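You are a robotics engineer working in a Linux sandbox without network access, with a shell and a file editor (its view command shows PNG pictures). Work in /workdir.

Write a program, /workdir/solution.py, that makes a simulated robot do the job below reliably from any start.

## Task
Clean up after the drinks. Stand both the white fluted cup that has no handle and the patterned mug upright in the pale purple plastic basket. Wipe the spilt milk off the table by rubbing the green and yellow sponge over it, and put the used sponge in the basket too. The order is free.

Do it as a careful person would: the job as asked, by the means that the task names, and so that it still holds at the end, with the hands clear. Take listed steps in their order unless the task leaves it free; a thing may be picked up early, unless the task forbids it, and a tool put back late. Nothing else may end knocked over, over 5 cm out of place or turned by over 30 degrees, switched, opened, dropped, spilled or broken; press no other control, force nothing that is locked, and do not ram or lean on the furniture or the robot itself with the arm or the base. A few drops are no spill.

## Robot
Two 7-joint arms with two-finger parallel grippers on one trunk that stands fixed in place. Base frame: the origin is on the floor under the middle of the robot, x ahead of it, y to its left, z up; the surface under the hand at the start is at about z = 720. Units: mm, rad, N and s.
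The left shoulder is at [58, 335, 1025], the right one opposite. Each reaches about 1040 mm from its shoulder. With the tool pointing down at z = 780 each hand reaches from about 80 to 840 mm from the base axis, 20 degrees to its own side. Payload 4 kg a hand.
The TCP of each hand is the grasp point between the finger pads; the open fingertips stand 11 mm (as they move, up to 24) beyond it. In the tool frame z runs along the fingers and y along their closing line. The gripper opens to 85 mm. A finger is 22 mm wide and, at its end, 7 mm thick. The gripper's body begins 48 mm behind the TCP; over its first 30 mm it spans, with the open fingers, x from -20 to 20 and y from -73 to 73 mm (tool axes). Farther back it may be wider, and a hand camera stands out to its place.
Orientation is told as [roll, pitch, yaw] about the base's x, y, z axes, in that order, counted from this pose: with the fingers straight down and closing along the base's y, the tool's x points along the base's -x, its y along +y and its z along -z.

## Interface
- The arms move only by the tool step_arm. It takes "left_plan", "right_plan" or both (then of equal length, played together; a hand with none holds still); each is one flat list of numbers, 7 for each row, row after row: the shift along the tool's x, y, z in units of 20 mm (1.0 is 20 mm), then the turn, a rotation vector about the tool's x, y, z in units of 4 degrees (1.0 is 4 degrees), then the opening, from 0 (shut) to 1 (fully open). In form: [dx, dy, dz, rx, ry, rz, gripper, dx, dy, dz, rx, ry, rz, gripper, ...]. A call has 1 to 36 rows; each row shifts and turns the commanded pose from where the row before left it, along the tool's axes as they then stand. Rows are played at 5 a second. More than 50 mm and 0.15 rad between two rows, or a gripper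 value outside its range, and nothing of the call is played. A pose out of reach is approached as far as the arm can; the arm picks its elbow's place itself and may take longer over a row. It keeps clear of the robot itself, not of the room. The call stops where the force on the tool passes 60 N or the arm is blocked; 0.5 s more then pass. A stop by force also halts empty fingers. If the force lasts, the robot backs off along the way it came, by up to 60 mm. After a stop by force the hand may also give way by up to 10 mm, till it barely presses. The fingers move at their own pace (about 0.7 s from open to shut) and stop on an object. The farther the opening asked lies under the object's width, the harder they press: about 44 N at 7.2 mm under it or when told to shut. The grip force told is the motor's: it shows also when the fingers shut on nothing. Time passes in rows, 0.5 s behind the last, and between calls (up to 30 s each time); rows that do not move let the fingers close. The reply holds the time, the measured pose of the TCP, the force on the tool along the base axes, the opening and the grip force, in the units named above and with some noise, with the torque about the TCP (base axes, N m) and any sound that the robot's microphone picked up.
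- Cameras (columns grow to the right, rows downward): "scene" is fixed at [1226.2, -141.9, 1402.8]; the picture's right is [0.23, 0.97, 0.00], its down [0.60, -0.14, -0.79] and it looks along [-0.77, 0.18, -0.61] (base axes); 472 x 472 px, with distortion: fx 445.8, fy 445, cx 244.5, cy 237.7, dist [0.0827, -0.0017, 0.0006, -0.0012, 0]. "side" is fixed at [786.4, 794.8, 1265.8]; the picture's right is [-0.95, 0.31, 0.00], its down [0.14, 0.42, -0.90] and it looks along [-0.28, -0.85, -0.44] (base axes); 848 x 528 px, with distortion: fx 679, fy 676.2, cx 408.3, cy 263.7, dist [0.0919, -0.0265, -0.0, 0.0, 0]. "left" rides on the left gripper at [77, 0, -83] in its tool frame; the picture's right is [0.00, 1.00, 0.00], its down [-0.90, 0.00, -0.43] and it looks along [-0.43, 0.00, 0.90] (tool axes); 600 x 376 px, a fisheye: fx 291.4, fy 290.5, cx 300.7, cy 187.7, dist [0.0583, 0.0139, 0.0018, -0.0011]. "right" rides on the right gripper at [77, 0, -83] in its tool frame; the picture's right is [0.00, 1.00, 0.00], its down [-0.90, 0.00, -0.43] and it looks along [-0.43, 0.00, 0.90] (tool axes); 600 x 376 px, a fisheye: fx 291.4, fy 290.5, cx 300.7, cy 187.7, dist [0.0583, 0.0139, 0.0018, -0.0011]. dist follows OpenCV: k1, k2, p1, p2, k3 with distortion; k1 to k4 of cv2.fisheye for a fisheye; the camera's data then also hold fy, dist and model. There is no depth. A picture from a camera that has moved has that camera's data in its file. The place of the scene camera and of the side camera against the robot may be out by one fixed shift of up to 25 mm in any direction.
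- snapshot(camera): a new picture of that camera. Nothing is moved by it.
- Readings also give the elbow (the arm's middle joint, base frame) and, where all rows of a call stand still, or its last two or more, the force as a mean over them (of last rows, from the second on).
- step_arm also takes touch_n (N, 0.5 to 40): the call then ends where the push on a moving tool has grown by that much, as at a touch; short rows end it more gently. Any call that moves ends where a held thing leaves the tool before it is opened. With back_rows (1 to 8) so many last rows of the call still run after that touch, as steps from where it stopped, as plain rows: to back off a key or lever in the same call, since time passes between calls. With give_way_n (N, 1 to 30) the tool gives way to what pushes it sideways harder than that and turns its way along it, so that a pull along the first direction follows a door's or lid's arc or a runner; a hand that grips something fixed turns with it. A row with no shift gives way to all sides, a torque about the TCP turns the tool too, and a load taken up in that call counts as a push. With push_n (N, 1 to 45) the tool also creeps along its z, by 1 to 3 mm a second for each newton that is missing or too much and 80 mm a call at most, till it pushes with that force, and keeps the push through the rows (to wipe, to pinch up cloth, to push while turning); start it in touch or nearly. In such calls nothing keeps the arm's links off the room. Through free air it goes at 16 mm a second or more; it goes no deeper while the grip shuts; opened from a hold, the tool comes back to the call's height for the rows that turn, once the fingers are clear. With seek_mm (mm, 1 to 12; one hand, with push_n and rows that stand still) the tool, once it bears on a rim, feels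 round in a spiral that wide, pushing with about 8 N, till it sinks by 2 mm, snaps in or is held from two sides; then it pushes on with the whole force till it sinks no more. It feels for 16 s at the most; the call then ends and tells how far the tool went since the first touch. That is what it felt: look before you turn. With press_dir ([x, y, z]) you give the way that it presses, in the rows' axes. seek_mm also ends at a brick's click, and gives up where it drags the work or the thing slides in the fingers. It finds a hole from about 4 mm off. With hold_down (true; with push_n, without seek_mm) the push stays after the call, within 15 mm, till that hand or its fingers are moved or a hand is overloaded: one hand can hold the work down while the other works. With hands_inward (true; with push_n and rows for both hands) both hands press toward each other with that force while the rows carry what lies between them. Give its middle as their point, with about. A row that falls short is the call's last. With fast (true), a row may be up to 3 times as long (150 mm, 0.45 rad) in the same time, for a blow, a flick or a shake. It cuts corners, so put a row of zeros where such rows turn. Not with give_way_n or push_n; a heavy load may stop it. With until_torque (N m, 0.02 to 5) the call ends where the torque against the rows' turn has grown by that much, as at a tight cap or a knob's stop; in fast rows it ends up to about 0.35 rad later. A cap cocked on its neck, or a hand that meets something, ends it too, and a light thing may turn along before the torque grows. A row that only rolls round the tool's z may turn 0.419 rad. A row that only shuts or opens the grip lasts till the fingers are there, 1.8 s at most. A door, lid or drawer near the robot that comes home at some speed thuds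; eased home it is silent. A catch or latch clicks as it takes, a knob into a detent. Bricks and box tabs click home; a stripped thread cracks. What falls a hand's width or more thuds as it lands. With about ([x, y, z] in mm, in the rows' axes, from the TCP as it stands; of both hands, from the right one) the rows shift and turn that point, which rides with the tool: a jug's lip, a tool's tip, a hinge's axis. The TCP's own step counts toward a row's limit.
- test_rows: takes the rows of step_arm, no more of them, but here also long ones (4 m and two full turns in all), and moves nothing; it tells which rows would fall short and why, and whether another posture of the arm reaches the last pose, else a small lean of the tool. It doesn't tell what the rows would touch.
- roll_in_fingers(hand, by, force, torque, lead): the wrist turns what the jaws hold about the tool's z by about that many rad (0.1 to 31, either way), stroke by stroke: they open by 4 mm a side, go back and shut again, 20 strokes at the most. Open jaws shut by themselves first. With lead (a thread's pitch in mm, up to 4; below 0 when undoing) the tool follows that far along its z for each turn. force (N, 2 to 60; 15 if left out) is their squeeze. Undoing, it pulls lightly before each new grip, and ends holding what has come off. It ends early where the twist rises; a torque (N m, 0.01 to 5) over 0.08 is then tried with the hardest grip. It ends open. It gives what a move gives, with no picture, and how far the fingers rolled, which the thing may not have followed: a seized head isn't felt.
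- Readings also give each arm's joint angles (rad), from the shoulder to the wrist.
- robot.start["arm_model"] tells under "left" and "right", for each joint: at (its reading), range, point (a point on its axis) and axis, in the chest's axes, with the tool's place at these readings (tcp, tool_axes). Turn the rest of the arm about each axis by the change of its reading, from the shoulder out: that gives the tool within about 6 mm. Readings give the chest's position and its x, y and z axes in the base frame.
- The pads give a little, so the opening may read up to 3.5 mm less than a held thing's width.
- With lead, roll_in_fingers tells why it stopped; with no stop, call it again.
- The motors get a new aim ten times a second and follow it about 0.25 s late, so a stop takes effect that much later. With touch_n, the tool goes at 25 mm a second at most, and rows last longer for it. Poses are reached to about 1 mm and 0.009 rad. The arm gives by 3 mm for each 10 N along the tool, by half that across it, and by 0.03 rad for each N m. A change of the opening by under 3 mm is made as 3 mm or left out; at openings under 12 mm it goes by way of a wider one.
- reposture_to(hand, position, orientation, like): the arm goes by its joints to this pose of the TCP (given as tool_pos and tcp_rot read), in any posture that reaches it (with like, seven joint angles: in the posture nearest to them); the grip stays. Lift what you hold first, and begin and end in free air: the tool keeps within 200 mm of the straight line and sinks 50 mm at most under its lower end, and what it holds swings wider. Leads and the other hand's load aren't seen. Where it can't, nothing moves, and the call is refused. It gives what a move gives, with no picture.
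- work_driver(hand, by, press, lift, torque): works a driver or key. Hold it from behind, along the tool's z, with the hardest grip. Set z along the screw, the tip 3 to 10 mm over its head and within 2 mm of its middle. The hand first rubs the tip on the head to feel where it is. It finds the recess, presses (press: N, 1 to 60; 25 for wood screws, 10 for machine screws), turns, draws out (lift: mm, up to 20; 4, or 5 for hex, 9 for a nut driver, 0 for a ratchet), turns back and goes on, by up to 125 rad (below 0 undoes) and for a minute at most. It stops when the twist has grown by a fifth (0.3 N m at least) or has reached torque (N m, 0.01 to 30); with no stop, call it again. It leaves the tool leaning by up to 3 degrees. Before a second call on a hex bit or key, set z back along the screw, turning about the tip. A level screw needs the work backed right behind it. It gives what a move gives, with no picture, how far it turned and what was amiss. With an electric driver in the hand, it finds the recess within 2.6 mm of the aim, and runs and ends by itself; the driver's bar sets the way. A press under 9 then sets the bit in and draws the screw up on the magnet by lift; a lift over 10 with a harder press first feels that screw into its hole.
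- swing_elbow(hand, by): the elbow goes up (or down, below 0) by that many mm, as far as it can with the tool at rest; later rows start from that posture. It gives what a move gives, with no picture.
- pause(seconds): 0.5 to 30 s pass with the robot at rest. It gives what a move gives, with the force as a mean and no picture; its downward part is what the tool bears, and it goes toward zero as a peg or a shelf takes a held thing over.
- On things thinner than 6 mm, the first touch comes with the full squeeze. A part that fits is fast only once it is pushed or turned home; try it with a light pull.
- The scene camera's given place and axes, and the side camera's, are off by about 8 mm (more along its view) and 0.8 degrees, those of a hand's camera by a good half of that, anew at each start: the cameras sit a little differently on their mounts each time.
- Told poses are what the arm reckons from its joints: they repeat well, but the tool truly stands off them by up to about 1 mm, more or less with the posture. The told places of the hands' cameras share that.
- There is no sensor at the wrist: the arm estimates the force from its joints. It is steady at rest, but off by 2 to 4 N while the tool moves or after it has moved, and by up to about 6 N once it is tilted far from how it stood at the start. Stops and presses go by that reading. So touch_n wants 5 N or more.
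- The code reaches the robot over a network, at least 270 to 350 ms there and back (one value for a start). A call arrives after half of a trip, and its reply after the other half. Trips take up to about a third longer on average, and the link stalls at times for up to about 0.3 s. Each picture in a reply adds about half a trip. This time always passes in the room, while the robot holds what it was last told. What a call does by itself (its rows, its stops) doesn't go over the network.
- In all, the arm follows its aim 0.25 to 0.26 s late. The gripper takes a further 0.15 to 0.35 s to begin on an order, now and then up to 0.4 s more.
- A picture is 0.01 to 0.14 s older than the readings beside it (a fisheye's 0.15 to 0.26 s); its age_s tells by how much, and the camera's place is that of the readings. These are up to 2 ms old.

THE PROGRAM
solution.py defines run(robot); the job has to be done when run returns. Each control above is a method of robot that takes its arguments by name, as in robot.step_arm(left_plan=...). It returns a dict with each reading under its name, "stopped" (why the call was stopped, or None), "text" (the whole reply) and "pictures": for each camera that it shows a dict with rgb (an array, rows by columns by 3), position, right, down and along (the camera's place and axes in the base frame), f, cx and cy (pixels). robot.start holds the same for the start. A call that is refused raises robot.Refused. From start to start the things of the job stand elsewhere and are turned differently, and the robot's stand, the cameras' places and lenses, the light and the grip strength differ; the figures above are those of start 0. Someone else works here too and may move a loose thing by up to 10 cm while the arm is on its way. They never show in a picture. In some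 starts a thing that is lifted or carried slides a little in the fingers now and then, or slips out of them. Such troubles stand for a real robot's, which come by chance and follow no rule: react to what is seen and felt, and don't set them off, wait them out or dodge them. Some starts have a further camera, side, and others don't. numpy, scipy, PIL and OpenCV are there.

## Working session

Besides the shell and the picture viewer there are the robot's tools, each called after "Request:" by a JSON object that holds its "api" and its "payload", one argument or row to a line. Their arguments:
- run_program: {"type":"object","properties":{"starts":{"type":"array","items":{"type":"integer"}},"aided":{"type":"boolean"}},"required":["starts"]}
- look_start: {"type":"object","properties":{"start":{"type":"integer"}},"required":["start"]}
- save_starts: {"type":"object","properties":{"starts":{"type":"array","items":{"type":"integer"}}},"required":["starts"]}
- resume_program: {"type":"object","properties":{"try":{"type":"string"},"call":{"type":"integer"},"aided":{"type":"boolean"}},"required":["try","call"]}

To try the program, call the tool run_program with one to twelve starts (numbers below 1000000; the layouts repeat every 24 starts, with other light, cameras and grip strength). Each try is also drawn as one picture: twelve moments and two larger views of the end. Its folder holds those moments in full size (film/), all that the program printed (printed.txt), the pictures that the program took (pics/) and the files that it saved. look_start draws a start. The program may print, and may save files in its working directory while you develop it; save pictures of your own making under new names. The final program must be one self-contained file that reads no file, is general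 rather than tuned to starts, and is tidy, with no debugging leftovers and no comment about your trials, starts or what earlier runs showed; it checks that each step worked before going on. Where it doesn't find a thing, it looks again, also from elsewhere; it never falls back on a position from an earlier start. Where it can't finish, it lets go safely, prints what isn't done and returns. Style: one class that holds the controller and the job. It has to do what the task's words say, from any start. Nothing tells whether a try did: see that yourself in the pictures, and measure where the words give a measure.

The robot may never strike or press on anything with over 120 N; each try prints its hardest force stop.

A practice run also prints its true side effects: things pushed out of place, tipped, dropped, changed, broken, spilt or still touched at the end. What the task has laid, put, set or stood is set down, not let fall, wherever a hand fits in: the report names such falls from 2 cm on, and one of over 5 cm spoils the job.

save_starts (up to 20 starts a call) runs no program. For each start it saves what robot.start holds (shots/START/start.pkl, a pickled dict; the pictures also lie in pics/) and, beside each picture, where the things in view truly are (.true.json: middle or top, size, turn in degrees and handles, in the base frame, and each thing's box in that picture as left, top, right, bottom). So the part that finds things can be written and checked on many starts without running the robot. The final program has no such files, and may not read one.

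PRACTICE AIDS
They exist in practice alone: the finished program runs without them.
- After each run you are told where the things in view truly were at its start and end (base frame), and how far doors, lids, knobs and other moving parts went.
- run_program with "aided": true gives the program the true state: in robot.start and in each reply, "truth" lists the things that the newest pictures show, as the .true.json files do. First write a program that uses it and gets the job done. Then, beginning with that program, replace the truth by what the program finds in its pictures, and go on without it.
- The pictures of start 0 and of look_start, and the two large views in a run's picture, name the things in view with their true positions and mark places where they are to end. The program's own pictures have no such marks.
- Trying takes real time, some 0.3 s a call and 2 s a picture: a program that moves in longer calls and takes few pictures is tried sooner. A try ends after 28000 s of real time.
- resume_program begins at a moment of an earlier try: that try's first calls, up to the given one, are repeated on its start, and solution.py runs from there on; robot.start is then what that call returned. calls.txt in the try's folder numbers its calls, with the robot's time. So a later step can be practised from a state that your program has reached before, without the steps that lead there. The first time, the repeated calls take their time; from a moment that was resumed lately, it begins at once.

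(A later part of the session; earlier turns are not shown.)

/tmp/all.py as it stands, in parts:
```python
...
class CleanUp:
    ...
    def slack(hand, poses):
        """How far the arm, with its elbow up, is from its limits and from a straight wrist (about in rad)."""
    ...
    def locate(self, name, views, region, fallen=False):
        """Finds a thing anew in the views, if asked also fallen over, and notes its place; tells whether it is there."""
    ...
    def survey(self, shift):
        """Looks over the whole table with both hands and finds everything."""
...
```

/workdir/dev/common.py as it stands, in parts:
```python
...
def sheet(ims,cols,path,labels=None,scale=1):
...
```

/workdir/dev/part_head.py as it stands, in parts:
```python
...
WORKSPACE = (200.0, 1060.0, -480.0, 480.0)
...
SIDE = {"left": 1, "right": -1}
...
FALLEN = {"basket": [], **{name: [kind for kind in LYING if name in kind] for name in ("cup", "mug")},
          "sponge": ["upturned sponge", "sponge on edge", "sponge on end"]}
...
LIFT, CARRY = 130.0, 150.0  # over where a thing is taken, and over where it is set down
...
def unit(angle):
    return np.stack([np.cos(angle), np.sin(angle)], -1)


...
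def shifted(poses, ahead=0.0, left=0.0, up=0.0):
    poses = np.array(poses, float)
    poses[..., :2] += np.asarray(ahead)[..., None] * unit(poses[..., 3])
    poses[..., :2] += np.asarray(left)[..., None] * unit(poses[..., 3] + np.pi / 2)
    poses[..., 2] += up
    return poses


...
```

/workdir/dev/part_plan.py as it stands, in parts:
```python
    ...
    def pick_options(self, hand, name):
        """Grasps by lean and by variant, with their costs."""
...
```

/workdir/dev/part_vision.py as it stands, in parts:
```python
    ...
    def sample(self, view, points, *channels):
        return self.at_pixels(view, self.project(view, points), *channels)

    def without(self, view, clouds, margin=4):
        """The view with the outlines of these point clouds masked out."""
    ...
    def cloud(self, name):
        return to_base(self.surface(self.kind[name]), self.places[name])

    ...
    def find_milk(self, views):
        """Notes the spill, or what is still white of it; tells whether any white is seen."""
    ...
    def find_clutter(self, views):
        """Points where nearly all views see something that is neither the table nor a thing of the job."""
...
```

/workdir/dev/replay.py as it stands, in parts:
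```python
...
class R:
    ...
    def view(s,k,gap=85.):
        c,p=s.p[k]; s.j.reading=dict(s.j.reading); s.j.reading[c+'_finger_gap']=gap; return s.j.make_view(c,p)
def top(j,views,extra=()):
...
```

View /workdir/runs/029_start68/film.png

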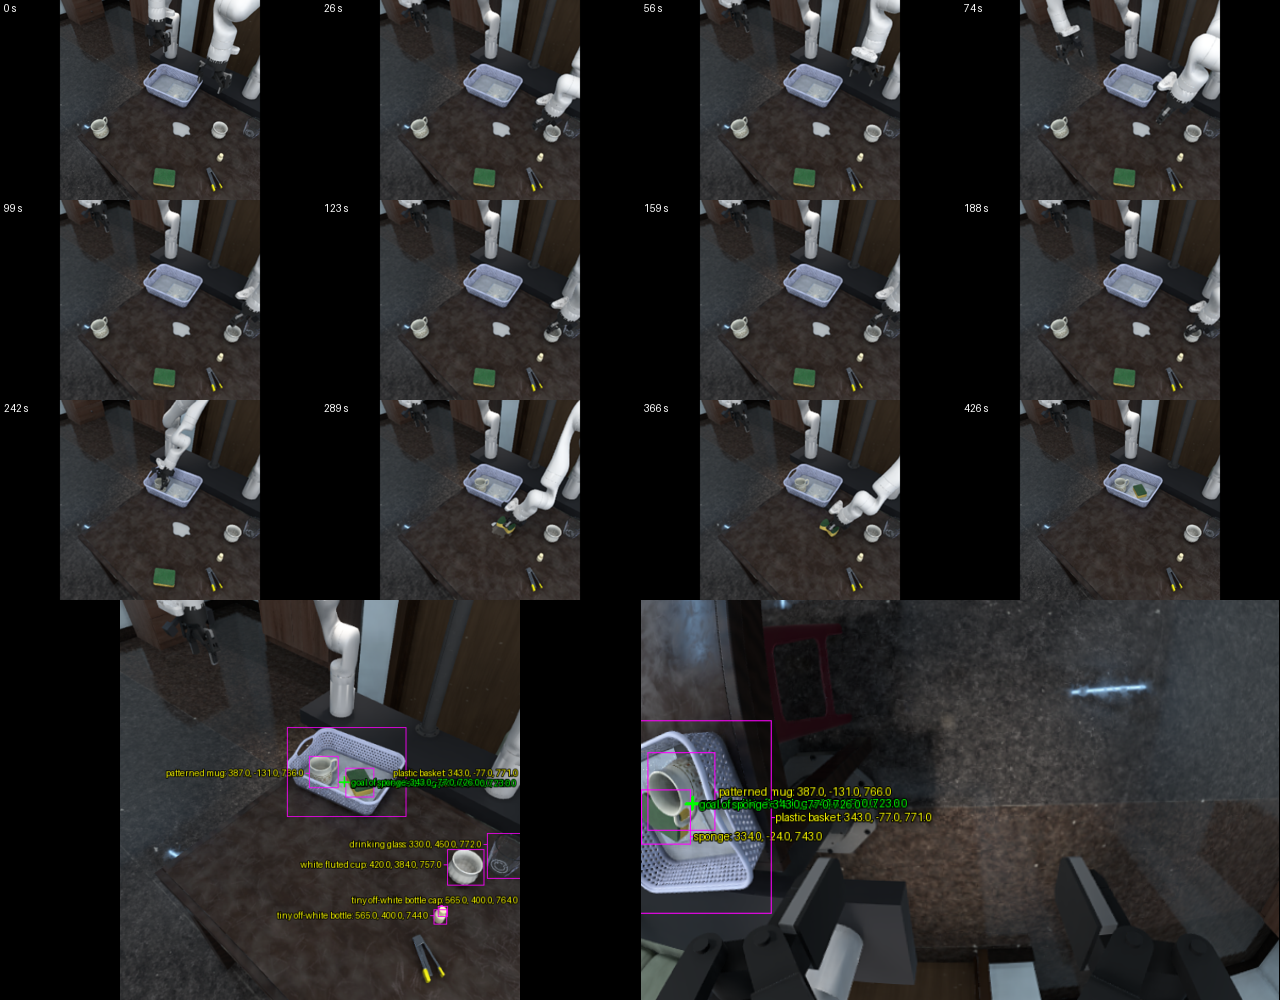

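View /workdir/runs/029_start64/film.png

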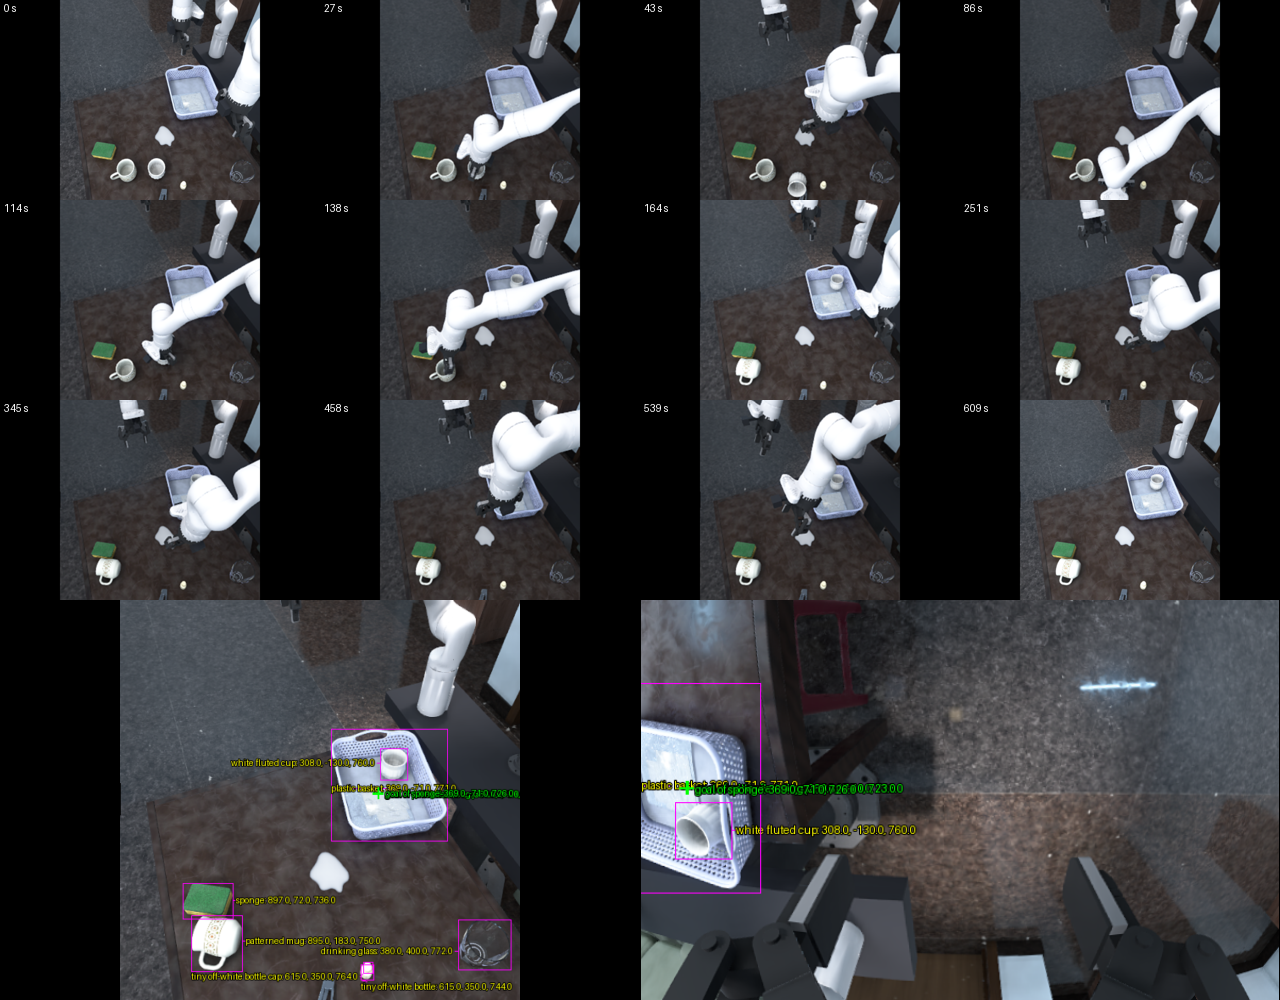

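```bash
cd /workdir; ls runs/029_start68 runs/029_start68/pics | head -30; head -c 3500 runs/029_start68/calls.txt; cat dev/debug_tail.py; cat dev/replay2.py; cat dev/show.py; cat dev/faults.py; cat dev/edit.py
```

```text
runs/029_start68:
calls.txt
film
film.png
pics
printed.txt
solution.py

runs/029_start68/pics:
000_left.json
000_left.png
000_right.json
000_right.png
000_scene.json
000_scene.png
000_side.json
000_side.png
002_left.json
002_left.png
003_right.json
003_right.png
006_left.json
006_left.png
007_right.json
007_right.png
009_left.json
009_left.png
010_right.json
010_right.png
014_left.json
1 3.8 s step_arm
2 4.2 s snapshot
3 4.6 s snapshot
4 8.4 s step_arm
5 8.8 s snapshot
6 9.2 s snapshot
7 12.1 s step_arm
8 12.3 s snapshot
9 12.8 s snapshot
10 20.0 s step_arm
11 24.1 s step_arm
12 24.4 s snapshot
13 26.4 s step_arm
14 26.7 s snapshot
15 28.9 s step_arm
16 30.1 s step_arm
17 30.4 s snapshot
18 32.4 s step_arm
19 32.7 s snapshot
20 33.9 s step_arm
21 36.6 s step_arm
22 38.4 s step_arm
23 42.1 s step_arm
24 42.4 s snapshot
25 42.9 s snapshot
26 46.9 s step_arm
27 47.2 s snapshot
28 47.8 s snapshot
29 50.5 s step_arm
30 50.9 s snapshot
31 51.4 s snapshot
32 56.1 s step_arm
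33 60.1 s step_arm
34 60.5 s snapshot
35 62.5 s step_arm
36 62.8 s snapshot
37 64.0 s step_arm
38 66.8 s step_arm
39 68.4 s step_arm
40 72.8 s step_arm
41 73.1 s snapshot
42 73.6 s snapshot
43 77.4 s step_arm
44 77.8 s snapshot
45 78.3 s snapshot
46 81.6 s step_arm
47 82.1 s snapshot
48 82.5 s snapshot
49 87.0 s step_arm
50 91.0 s step_arm
51 91.3 s snapshot
52 93.3 s step_arm
53 93.6 s snapshot
54 94.8 s step_arm
55 97.4 s step_arm
56 99.2 s step_arm
57 103.0 s step_arm
58 103.3 s snapshot
59 103.8 s snapshot
60 108.4 s step_arm
61 108.7 s snapshot
62 109.2 s snapshot
63 112.0 s step_arm
64 112.3 s snapshot
65 112.8 s snapshot
66 117.1 s step_arm
67 121.2 s step_arm
68 121.5 s snapshot
69 123.5 s step_arm
70 123.8 s snapshot
71 125.0 s step_arm
72 127.7 s step_arm
73 129.3 s step_arm
74 133.0 s step_arm
75 133.3 s snapshot
76 133.8 s snapshot
77 137.8 s step_arm
78 138.1 s snapshot
79 138.6 s snapshot
80 141.3 s step_arm
81 141.6 s snapshot
82 142.1 s snapshot
83 146.9 s step_arm
84 150.9 s step_arm
85 151.2 s snapshot
86 153.3 s step_arm
87 153.6 s snapshot
88 154.8 s step_arm
89 157.5 s step_arm
90 159.1 s step_arm
91 163.5 s step_arm
92 163.8 s snapshot
93 164.3 s snapshot
94 168.2 s step_arm
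95 168.5 s snapshot
96 168.9 s snapshot
97 172.3 s step_arm
98 172.6 s snapshot
99 173.0 s snapshot
100 177.7 s step_arm
101 181.8 s step_arm
102 182.2 s snapshot
103 184.2 s step_arm
104 184.6 s snapshot
105 185.8 s step_arm
106 188.4 s step_arm
107 190.3 s step_arm
108 194.0 s step_arm
109 194.5 s snapshot
110 194.9 s snapshot
111 199.5 s step_arm
112 199.8 s snapshot
113 200.4 s snapshot
114 203.1 s step_arm
115 203.4 s snapshot
116 203.9 s snapshot
117 208.5 s step_arm
118 211.9 s step_arm
119 212.2 s snapshot
120 214.6 s step_arm
121 214.9 s snapshot
122 216.3 s step_arm
123 220.2 s step_arm
124 221.6 s step_arm
125 223.9 s step_arm
126 229.3 s step_arm
127 229.6 s snapshot
128 231.4 s step_arm
129 231.7 s snapshot
130 234.3 s step_arm
131 241.8 s step_arm
132 243.8 s step_arm
133 245.5 s step_arm
134 245.8 s snapshot
135 249.5 s step_arm
136 253.5 s step_arm
137 253.9 s snapshot
138 256.4 s step_arm
139 256.8 s snapshot
140 258.2 s step_arm
141 261.9 s step_arm
142 264.4 s step_arm
143 267.2 s step_arm
144 269.9 s step_arm
145 276.7 s step_arm
146 282.8 s step_arm
147 288.9 s step_arm
148 294.9 s step_arm
149 300.9 s step_arm
150 303.0 s step_arm
151 304.9 s step_arm
152 305.3 s snapshot
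153 308.4 s step_arm
154 308.7 s snapshot
155 311.2 s step_arm
156 318.0 s step_arm
157 324.1 s step_arm
158 330.1 s step_arm
159 336.2 s step_arm
160 342.2 s step_arm
161 344.4 s step_arm
162 346.4 s step_arm
163 346.8 s snapshot
164 350.1 s step_arm
165 350.4 s snapshot
166 353.0 s step_arm
167 360.0 s step_arm
168 366.0 s step_arm
169 372.1 s step_arm
170 378.2 s step_arm
171 384.3 s step_arm
172 386.3 s step_arm
173 388.3 s step_arm
174 388.6 s snapshot
175 391.8 s step

import pickle
_LOG, _JOB, _LOOKS, _JOINTS = [], [], [], []
FAULTS, SKIP_WIPE = {}, False
def DEBUG(*args):
    out = []
    for a in args:
        if isinstance(a, (np.ndarray, list, float, np.floating)):
            a = np.round(np.asarray(a, float), 1 if np.abs(a).max() > 7 else 2).tolist()
        out.append(str(a))
    _LOG.append('%5.1f ' % (_JOB[0].reading['time'] if _JOB else 0) + ' '.join(out))
def SAVE(mount):
    pickle.dump(mount, open('mount.pkl', 'wb')); return ''
class Logged(CleanUp):
    def look(self, hand):
        _LOOKS.append(dict(hand=hand, pose=self.pose[hand].copy(), gap=self.gap(hand), held=self.held, hold=self.hold, active=self.active, time=self.reading['time'],
                           places={k: v.copy() for k, v in self.places.items()}, kind=dict(self.kind), milk=self.milk, clutter=self.clutter))
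        return super().look(hand)
    def set_down(self, spots):
        fault = FAULTS.pop(self.held, None)
        if fault:
            fault(self)
        return super().set_down(spots)
    def play(self, paths, **options):
        stopped = super().play(paths, **options)
        for hand in paths:
            _JOINTS.append((self.reading['time'], hand, self.pose[hand].copy(), self.reading[hand + '_joint angles'], self.reading[hand + '_elbow'], stopped))
        return stopped
    def wipe(self):
        if SKIP_WIPE:
            raise SystemError
        return super().wipe()
    def rub(self):
        fault = FAULTS.pop('rub', None)
        if fault:
            fault(self)
        return super().rub()
class Proxy:
    def __init__(self, robot):
        self.robot, self.start = robot, dict(robot.start)
        if 'left' not in (self.start.get('pictures') or {}) or 'right' not in self.start['pictures']:
            robot.pause(seconds=2.0)
            self.start['pictures'] = {hand: robot.snapshot(camera=hand)['pictures'][hand] for hand in SIDE}
    def __getattr__(self, name):
        return getattr(self.robot, name)
def run(robot):
    robot = Proxy(robot)
    job = Logged(robot); _JOB.append(job)
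    try:
        job.run()
    except SystemError:
        pass
    finally:
        open('log.txt', 'w').write('\n'.join(_LOG) + '\n'); pickle.dump(_LOOKS, open('looks.pkl', 'wb')); pickle.dump(_JOINTS, open('joints.pkl', 'wb'))
from replay import *
class L:
    """looks of a run, with the state of each"""
    def __init__(s,run):
        s.looks=pickle.load(open(f'/workdir/runs/{run}/looks.pkl','rb')); p=pics(run); keys=[k for k in p if isinstance(k,int)]
        keys=keys[len(keys)-len(s.looks):]; s.keys=keys; s.p=p
        s.j=CleanUp(types.SimpleNamespace(start=load(0))); s.j.mount=pickle.load(open(f'/workdir/runs/{run}/mount.pkl','rb'))
    def view(s,i):
        l=s.looks[i]; c,p=s.p[s.keys[i]]; assert c==l['hand']; j=s.j; j.reading=dict(j.reading); j.reading[c+'_finger_gap']=l['gap']; return j.make_view(c,p)
    def state(s,i):
        l=s.looks[i]; j=s.j; j.places={k:v.copy() for k,v in l['places'].items()}; j.kind=dict(l['kind']); j.milk=l['milk']; j.clutter=l['clutter']; j.active=l['active']; j.pose[l['hand']]=l['pose']; return j
    def at(s,t): return min(range(len(s.looks)),key=lambda i:abs(s.looks[i]['time']-t))
def crop(j,v,kind,place,size=260,z=2,extra=()):
    im=cv2.resize(v["rgb"],None,fx=z,fy=z,interpolation=cv2.INTER_CUBIC)
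    im=(im*(0.6+0.4*cv2.resize(v['free'],None,fx=z,fy=z)[...,None])).astype(np.uint8)
    for pl,col in [(place,(255,0,0))]+[(e,(0,255,0)) for e in extra]:
        for p in j.edge_pixels(kind,v,pl,0)[0]: cv2.circle(im,(int(p[0]*z+z/2),int(p[1]*z+z/2)),1,col,-1)
    c=(j.project(v,place[:3]+[0,0,38])*z).astype(int); h=size//2
    im=cv2.copyMakeBorder(im,h,h,h,h,cv2.BORDER_CONSTANT)
    return im[c[1]:c[1]+size,c[0]:c[0]+size] if 0<c[0]<600*z and 0<c[1]<376*z else None
import sys,cv2,glob
from common import sheet
# usage: show.py cols scale run:pic,pic ...
cols,scale=int(sys.argv[1]),float(sys.argv[2]); ims=[];lab=[]
for a in sys.argv[3:]:
    run,ps=a.split(':')
    for p in ps.split(','):
        f=glob.glob(f'/workdir/runs/{run}/pics/{int(p):03d}_*.png')[0]; ims.append(cv2.imread(f)[...,::-1]); lab.append(run+' '+p)
sheet(ims,cols,'/workdir/dev/a.png',lab,scale)

def _lose(job):
    hand = job.active; was = job.opening[hand]
    job.set_opening(hand, FULL_OPENING)
    job.move(hand, shifted(job.pose[hand], up=60)); job.set_opening(hand, was)
    raise RuntimeError('forced drop')
def topple(lean=62, height=70, ahead=0):
    def fault(job):
        hand = job.active; p = shifted(job.pose[hand], ahead=ahead); p[4] += np.radians(lean)
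        job.move(hand, p); p = p.copy(); p[2] = TABLE + height; job.move(hand, p); _lose(job)
    return fault
def into_basket(lean=45, height=125):
    def fault(job):
        hand = job.active; drop = job.plan_drop(job.basket_spots(job.held))
        p = shifted(drop, up=LIFT); p[:2] = (p[:2] + job.places['basket'][:2]) / 2; job.travel(hand, p)
        p = p.copy(); p[4] += np.radians(lean); job.move(hand, p); p = p.copy(); p[2] = TABLE + height; job.move(hand, p); _lose(job)
    return fault
def slide(by=32):
    def fault(job):
        hand = job.active; was = job.opening[hand]; top = job.pose[hand].copy()
        job.feel(hand, shifted(top, up=-LIFT - 8), 6.0); job.set_opening(hand, FULL_OPENING)
        job.move(hand, shifted(job.pose[hand], up=by), step=10.0); job.set_opening(hand, was); job.move(hand, top, step=25.0)
    return fault
def abort():
    def fault(job):
        hand = job.active; drop = job.plan_drop(job.basket_spots(job.held))
        if drop is not None: job.travel(hand, shifted(drop, up=CARRY))
        raise RuntimeError('forced abort')
    return fault
def sponge_over(lean=85, height=85):
    def fault(job):
        hand = job.active; spot = job.table_spots('sponge')[0]
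        poses = lattice([at_height(spot[:2], height)], HEADINGS, np.radians([lean, lean - 10, lean - 20])).reshape(-1, 5)
        cost = job.hand_cost(hand, poses, FULL_OPENING, job.obstacles()) - 20 * poses[:, 4] + 0.1 * abs(poses[:, 3] - job.pose[hand][3])
        p = poses[cost.argmin()]; job.travel(hand, shifted(p, up=LIFT)); job.move(hand, p); _lose(job)
    return fault
def sub(f,a,b,n=1):
    s=open(f).read(); assert s.count(a)>=1,(f,a); open(f,'w').write(s.replace(a,b) if n==0 else s.replace(a,b,n))
def between(f,a,b,new):
    s=open(f).read(); i=s.index(a); k=s.index(b,i) if b else len(s); open(f,'w').write(s[:i]+new+s[k:])
```

```bash
cd /workdir/dev; cat replay.py; cat common.py; ls ../runs/029_start68/film; python - <<'E'
import json,numpy as np,glob
for n in (12,14,17,19,34,36,51,53,68,70,85,87,102,104):
    f=glob.glob(f'/workdir/runs/029_start68/pics/{n:03d}_*.json')
    print(n,f)
print(sorted(x[-14:] for x in glob.glob('/workdir/runs/029_start68/pics/*.png')))
E
```

```text
import sys,time,pickle,os,types,re
from common import *
sys.path.insert(0,'/workdir'); sys.dont_write_bytecode=True
import solution as S
from solution import *
np.set_printoptions(suppress=True,linewidth=170,precision=2)
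def pics(run):
    out={}
    for f in sorted(glob.glob(f'/workdir/runs/{run}/pics/*.png')):
        n,c=os.path.basename(f)[:-4].split('_')
        if c not in SIDE: continue
        p=json.load(open(f[:-4]+'.json')); p={k:np.array(v) if isinstance(v,list) else v for k,v in p.items()}
        p['rgb']=cv2.imread(f)[...,::-1].copy(); out[int(n) if int(n) else c]=(c,p)
    return out
class R:
    def __init__(s,run):
        s.j=CleanUp(types.SimpleNamespace(start=load(0))); s.p=pics(run); s.keys=list(s.p); s.run=run
        s.survey=[s.view(k) for k in s.keys[:8]]
        f=f'/workdir/runs/{run}/mount.pkl'
        if os.path.exists(f): s.j.mount=pickle.load(open(f,'rb'))
        else: s.j.calibrate(s.survey); pickle.dump(s.j.mount,open('/tmp/m.pkl','wb'))
    def view(s,k,gap=85.):
        c,p=s.p[k]; s.j.reading=dict(s.j.reading); s.j.reading[c+'_finger_gap']=gap; return s.j.make_view(c,p)
def top(j,views,extra=()):
    import warnings; warnings.simplefilter('ignore')
    G=plane(WORKSPACE,2,0); L=[np.where(f>.99,g,np.nan) for g,f in(j.sample(w,G,'grey','free') for w in views)]
    im=np.dstack([np.nan_to_num(np.nanmedian(L,0)).astype(np.uint8)]*3)
    def put(P,col):
        for p in P:
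            a,b=int((p[0]-WORKSPACE[0])/2),int((p[1]-WORKSPACE[2])/2)
            if 0<=a<im.shape[0] and 0<=b<im.shape[1]: im[a,b]=col(p)
    if j.milk is not None: put(j.milk,lambda p:(0,200,255))
    for n in j.places: put(j.cloud(n),lambda p:(0,255,0))
    for d in((0,0,0),(2,0,0),(0,2,0),(2,2,0)): put(j.clutter+d,lambda p:(255,int((p[2]-720)*2.1),0))
    return im
import pickle, json, glob, numpy as np, cv2
def load(i):
    return pickle.load(open(f'/workdir/shots/{i}/start.pkl','rb'))
def truth(i):
    out={}
    for f in sorted(glob.glob(f'/workdir/shots/{i}/pics/*.true.json')):
        for t in json.load(open(f))['things']:
            k=t['name']+(' top' if 'top' in t else '')
            out.setdefault(k,t)
    return out
def sheet(ims,cols,path,labels=None,scale=1):
    h=max(i.shape[0] for i in ims); w=max(i.shape[1] for i in ims)
    rows=(len(ims)+cols-1)//cols
    S=np.zeros((rows*h,cols*w,3),np.uint8)
    for k,i in enumerate(ims):
        if i.ndim==2: i=np.dstack([i]*3)
        i=np.ascontiguousarray(i).copy()
        if labels is not None: cv2.putText(i,str(labels[k]),(4,18),0,0.6,(255,255,0),2)
        S[k//cols*h:k//cols*h+i.shape[0],k%cols*w:k%cols*w+i.shape[1]]=i
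    if scale!=1: S=cv2.resize(S,None,fx=scale,fy=scale,interpolation=cv2.INTER_AREA if scale<1 else cv2.INTER_CUBIC)
    cv2.imwrite(path,S[...,::-1])
00_0s.png
01_26s.png
02_56s.png
03_74s.png
04_99s.png
05_123s.png
06_159s.png
07_188s.png
08_242s.png
09_289s.png
10_366s.png
11_426s.png
12 []
14 ['/workdir/runs/029_start68/pics/014_left.json']
17 ['/workdir/runs/029_start68/pics/017_left.json']
19 []
34 ['/workdir/runs/029_start68/pics/034_right.json']
36 ['/workdir/runs/029_start68/pics/036_left.json']
51 ['/workdir/runs/029_start68/pics/051_right.json']
53 []
68 []
70 []
85 []
87 ['/workdir/runs/029_start68/pics/087_left.json']
102 []
104 []
['/000_right.png', '/000_scene.png', '/003_right.png', '/007_right.png', '/010_right.png', '/030_right.png', '/034_right.png', '/037_right.png', '/051_right.png', '/055_right.png', '/059_right.png', '/073_right.png', '/077_right.png', '/080_right.png', '/094_right.png', '/097_right.png', '/101_right.png', '/114_right.png', '/118_right.png', '/121_right.png', '/134_right.png', '/138_right.png', '/141_right.png', '/145_right.png', '/147_right.png', '/154_right.png', '/156_right.png', '/162_right.png', '/222_right.png', '/225_right.png', '/228_right.png', 's/000_left.png', 's/000_side.png', 's/002_left.png', 's/006_left.png', 's/009_left.png', 's/014_left.png', 's/017_left.png', 's/020_left.png', 's/023_left.png', 's/029_left.png', 's/033_left.png', 's/036_left.png', 's/041_left.png', 's/044_left.png', 's/050_left.png', 's/054_left.png', 's/058_left.png', 's/063_left.png', 's/066_left.png', 's/072_left.png', 's/076_left.png', 's/079_left.png', 's/084_left.png', 's/087_left.png', 's/093_left.png', 's/096_left.png', 's/100_left.png', 's/105_left.png', 's/107_left.png', 's/113_left.png', 's/117_left.png', 's/120_left.png', 's/125_left.png',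 's/127_left.png', 's/133_left.png', 's/137_left.png', 's/140_left.png', 's/165_left.png', 's/168_left.png', 's/184_left.png', 's/186_left.png', 's/197_left.png', 's/199_left.png', 's/210_left.png', 's/212_left.png', 's/214_left.png', 's/219_left.png', 's/221_left.png', 's/224_left.png', 's/227_left.png']
```

```bash
cd /workdir/dev; cat > t30.py <<'E'
from replay import *
r=R('029_start68'); j=r.j
def tcp(p):
    A=np.array([p['right'],p['down'],p['along']]).T; C=np.array([[0,1,0],[-.9,0,-.43],[-.43,0,.9]]).T
    T=A@np.linalg.inv(C); pos=p['position']-T@[77,0,-83]; h=np.arctan2(T[0,1],-T[1,1]); return np.r_[pos,np.degrees(h),np.degrees(np.arctan2(T[:2,2]@unit(h),-T[2,2]))]
for k in (14,17,20,23,41,44,63,66,84,87,105,107,125,127): print(k,tcp(r.p[k][1]))
for name in FALLEN: print(name,j.locate(name,r.survey,WORKSPACE,True),j.places.get(name))
j.find_milk(r.survey); j.clutter=j.find_clutter(r.survey)
c=j.clutter; g=c[np.hypot(c[:,0]-330,c[:,1]-450)<70]; print(len(c),len(g),g.max(0) if len(g) else None)
t=top(j,r.survey)
ims=[t]+[r.p[k][1]['rgb'] for k in (2,9,20,23)]+[cv2.imread(f'/workdir/runs/029_start68/film/{f}.png')[...,::-1] for f in ('07_188s',)]
sheet(ims,3,'a.png')
E
python t30.py
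```

```text
14 [ 449.93  332.23  899.22 -110.05    8.19]
17 [ 446.11  324.84  821.83 -110.      8.19]
20 [ 422.25  393.74  899.72 -110.      8.13]
23 [ 419.61  384.72  821.19 -110.03    8.15]
41 [ 422.46  392.88  899.03 -110.07    8.19]
44 [ 419.74  384.98  821.14 -110.03    8.2 ]
63 [ 421.92  393.67  898.69 -109.96    8.32]
66 [ 420.12  385.79  820.82 -109.97    7.94]
84 [ 422.94  393.47  898.92 -110.25    8.2 ]
87 [ 419.81  385.29  820.93 -110.21    8.2 ]
105 [ 422.43  392.92  898.9  -109.83    8.32]
107 [ 420.35  384.51  821.09 -109.82    8.32]
125 [ 422.08  392.98  899.37 -110.16    7.99]
127 [ 420.11  385.07  820.95 -110.09    8.01]
basket True [344.09 -76.86 720.    -1.4 ]
cup True [447.44 323.15 720.     0.  ]
mug True [ 857.06 -156.62  720.     -2.72]
sponge True [812.34 254.27 720.     2.16]
1042 238 [348. 476. 775.]
```

View /workdir/dev/a.png

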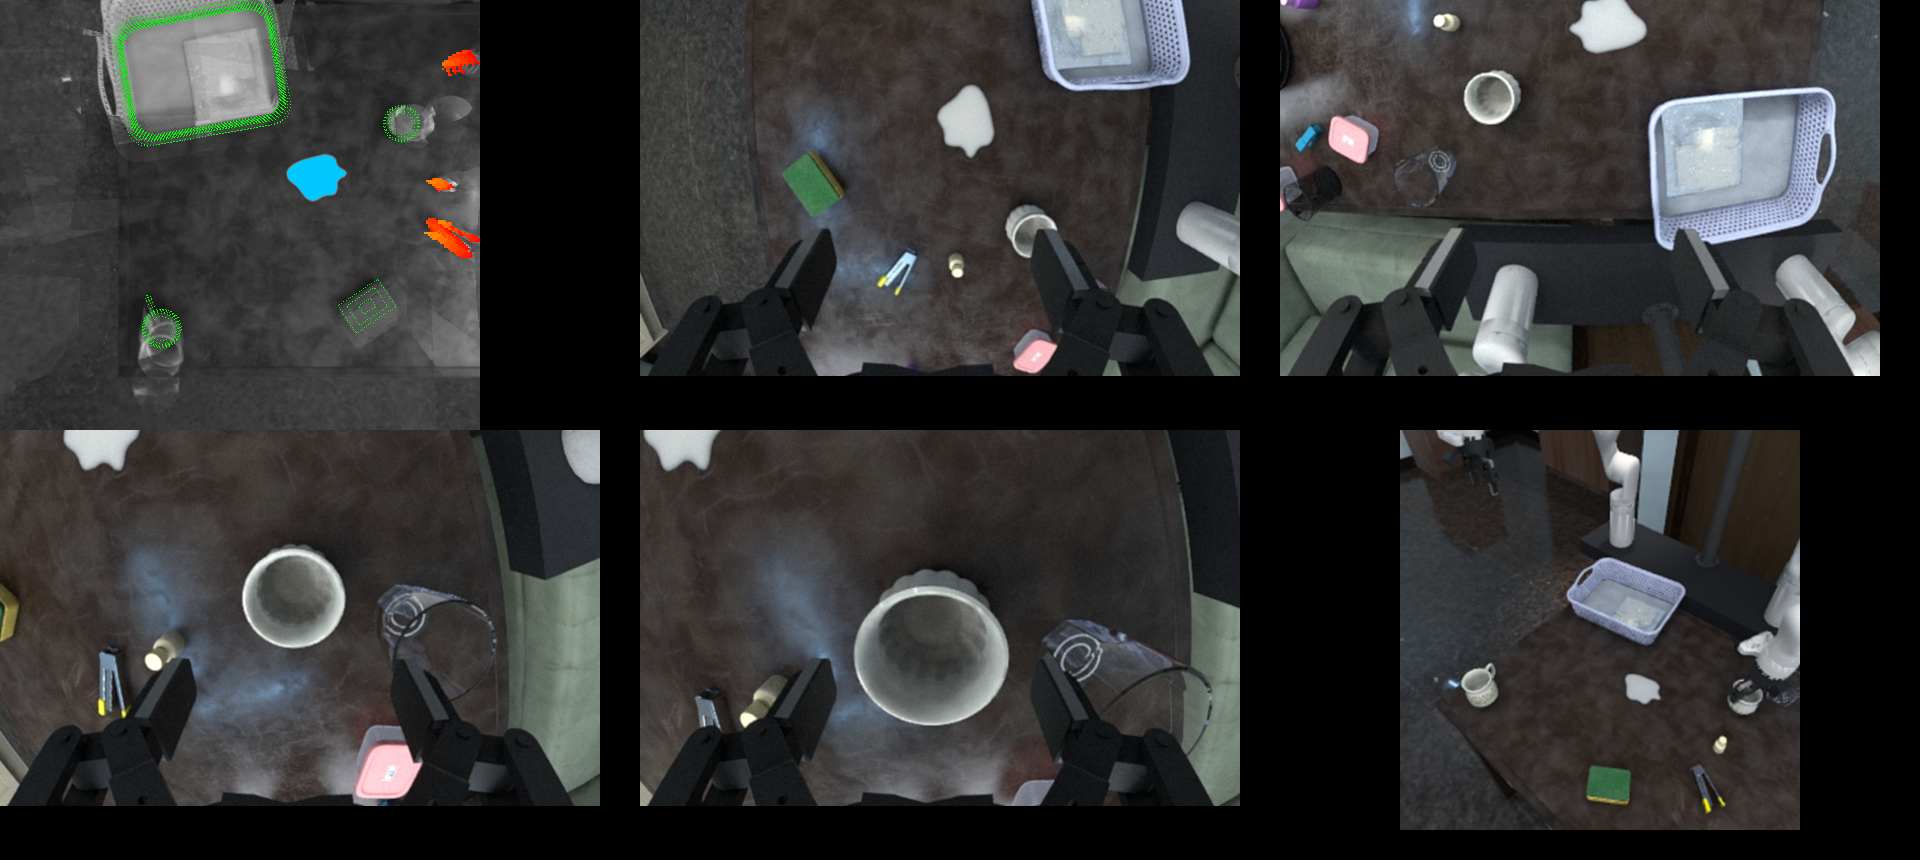

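```bash
cd /workdir/dev; cat > t31.py <<'E'
from replay import *
r=R('029_start64'); j=r.j
for name in FALLEN: j.locate(name,r.survey,WORKSPACE,True); j.on_table+= [j.places[name][:2]] if name!='basket' else []
j.find_milk(r.survey); j.on_table+=list(j.milk[::20,:2])
last=[r.view(k) for k in r.keys[-6:]]
for name in FALLEN: print(name,j.locate(name,last,WORKSPACE,True),j.kind[name],j.places.get(name))
j.clutter=j.find_clutter(last)
pickle.dump(dict(places=j.places,kind=j.kind,milk=j.milk,clutter=j.clutter,on_table=j.on_table),open('s64.pkl','wb'))
for h in SIDE:
    for n in ('mug','sponge'):
        p,c=j.pick_options(h,n); print(h,n,np.isfinite(c).sum(),(np.minimum(j.slack(h,p),j.slack(h,shifted(p,up=LIFT)))>0).sum())
t=top(j,last)
print(r.keys[:60])
ims=[t,last[2]['rgb'],last[0]['rgb']]+[r.p[k][1]['rgb'] for k in r.keys[8:11]]
sheet(ims,3,'a.png')
E
python t31.py; sed -n 10,75p ../runs/029_start64/calls.txt | tr '\n' ';'
```

```text
basket True basket [370.   -70.71 720.    -1.77]
cup True cup [ 309.24 -130.53  723.      0.  ]
mug True mug lying at 0 degrees [901.77 162.59 720.     5.73]
sponge True sponge [895.29  70.42 720.     2.6 ]
left mug 0 4
left sponge 0 18
right mug 0 0
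right sponge 0 0
['left', 'right', 2, 3, 6, 7, 9, 10, 14, 17, 26, 27, 30, 31, 34, 35, 39, 52, 55, 57, 65, 70, 73, 75, 84, 85, 87, 88, 91, 92, 95, 96, 98, 99, 101, 102, 105, 106, 108, 109, 111, 112, 115, 116, 118, 119, 121, 122, 125, 126, 128, 129, 131, 132, 135, 136, 138, 139, 141, 142]
10 21.2 s step_arm;11 24.2 s step_arm;12 24.6 s snapshot;13 26.6 s step_arm;14 27.0 s snapshot;15 28.3 s step_arm;16 32.0 s step_arm;17 34.1 s step_arm;18 36.2 s step_arm;19 37.7 s step_arm;20 42.1 s step_arm;21 42.5 s snapshot;22 43.1 s snapshot;23 46.9 s step_arm;24 47.3 s snapshot;25 47.9 s snapshot;26 51.3 s step_arm;27 51.7 s snapshot;28 52.3 s snapshot;29 74.2 s step_arm;30 77.0 s step_arm;31 77.4 s snapshot;32 79.5 s step_arm;33 80.6 s step_arm;34 84.4 s step_arm;35 86.5 s step_arm;36 88.5 s step_arm;37 91.1 s step_arm;38 98.3 s step_arm;39 99.8 s step_arm;40 101.7 s step_arm;41 102.1 s snapshot;42 106.0 s step_arm;43 106.4 s snapshot;44 108.5 s step_arm;45 108.9 s snapshot;46 110.2 s step_arm;47 114.0 s step_arm;48 116.1 s step_arm;49 118.2 s step_arm;50 121.6 s step_arm;51 122.0 s snapshot;52 129.8 s step_arm;53 131.3 s step_arm;54 133.1 s step_arm;55 133.5 s snapshot;56 138.1 s step_arm;57 138.5 s snapshot;58 140.5 s step_arm;59 140.9 s snapshot;60 142.2 s step_arm;61 146.0 s step_arm;62 147.9 s step_arm;63 149.8 s step_arm;64 151.3 s step_arm;65 155.7 s step_arm;66 156.1 s snapshot;67 156.6 s snapshot;68 160.7 s step_arm;69 161.1 s snapshot;70 161.7 s snapshot;71 164.3 s step_arm;72 164.7 s snapshot;73 165.3 s snapshot;74 186.7 s step_arm;75 187.1 s snapshot;
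```

View /workdir/dev/a.png

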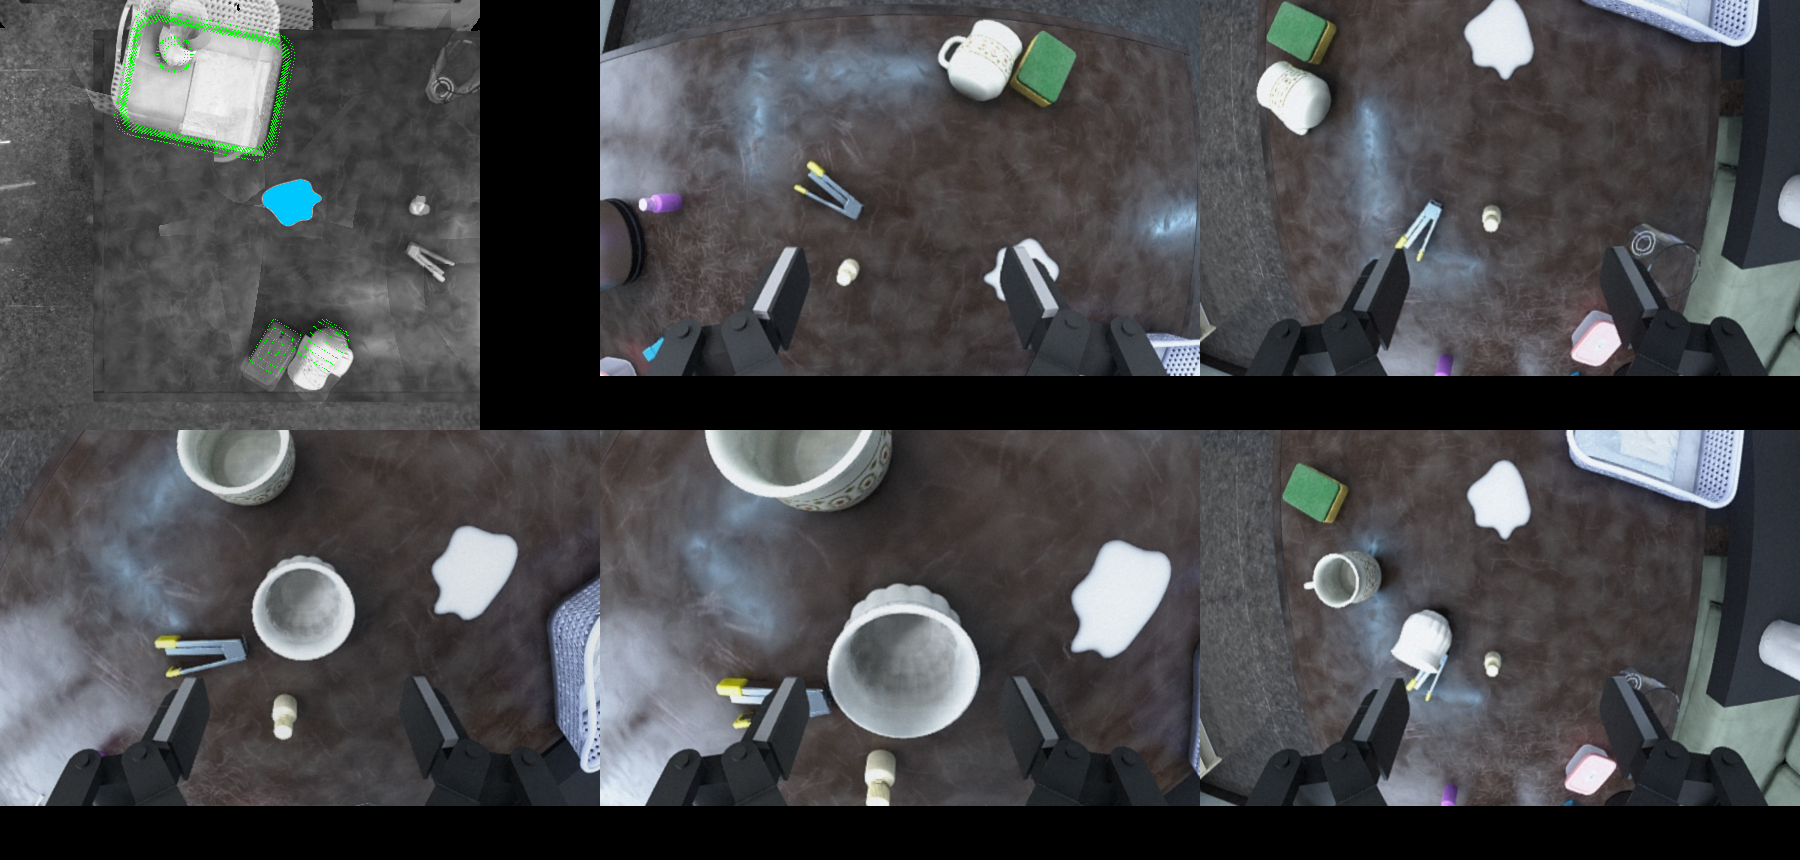

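```bash
cd /workdir/dev; grep -l "left the tool" ../runs/*/printed.txt | while read f; do echo $f $(grep -c "left the tool" $f) $(grep -o "row [0-9]* ([a-z]*" $f | tr '\n' ' '); done; cat >> t31.py <<'E'
print('clutter last',len(j.clutter))
for a in (10,24,30,36,42):
    v=[r.view(k) for k in r.keys[a:a+6]]; print(r.keys[a],[x['hand'][0] for x in v],[x['position'].round() for x in v[:1]],len(j.find_clutter(v)))
print(len(j.find_clutter(r.survey)),len(j.find_clutter(r.survey[2:])))
E
python t31.py | tail -7
```

```text
../runs/008_start18/printed.txt 1 row 6 (left
../runs/009_start22/printed.txt 1 row 6 (left
../runs/009_start5/printed.txt 1 row 6 (right
../runs/010_start5/printed.txt 1 row 6 (right
../runs/012_start5/printed.txt 1 row 6 (right
../runs/014_start22/printed.txt 1 row 6 (left
../runs/015_start18/printed.txt 1 row 6 (left
../runs/016_start18/printed.txt 1 row 5 (left
../runs/023_start48/printed.txt 1 row 7 (left
../runs/025_start15/printed.txt 2 row 5 (left row 5 (right
../runs/028_start52/printed.txt 1 row 5 (right
../runs/028_start59/printed.txt 1 row 6 (left
../runs/029_start64/printed.txt 2 row 6 (left row 6 (left
clutter last 0
26 ['l', 'r', 'l', 'r', 'l', 'r'] [array([ 599.,  183., 1158.])] 1098
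84 ['l', 'r', 'l', 'r', 'l', 'r'] [array([ 599.,  222., 1118.])] 0
95 ['l', 'r', 'l', 'r', 'l', 'r'] [array([ 599.,  142., 1197.])] 1463
105 ['l', 'r', 'l', 'r', 'l', 'r'] [array([ 600.,  182., 1158.])] 887
115 ['l', 'r', 'l', 'r', 'l', 'r'] [array([ 599.,  221., 1119.])] 0
1731 2697
```

```bash
cd /workdir/dev; cat >> t31.py <<'E'
clouds=[j.cloud(n) for n in j.places]+[j.milk]
for P in ([615,350,735],[714,376,725],[380,400,735]):
    print(P,[float(j.sample(j.without(v,clouds),np.array([[P]],float),'free')[0][0,0]) for v in last])
sheet([(v['rgb']*(0.4+0.6*j.without(v,clouds)['free'][...,None])).astype(np.uint8) for v in last],3,'a.png',scale=0.8)
E
python t31.py | tail -3
```

```text
[615, 350, 735] [1.0, 0.0, 1.0, 0.0, 0.0, 0.0]
[714, 376, 725] [1.0, 0.0, 1.0, 0.0, 0.0, 0.0]
[380, 400, 735] [0.0, 0.0, 0.0, 0.0, 1.0, 0.0]
```

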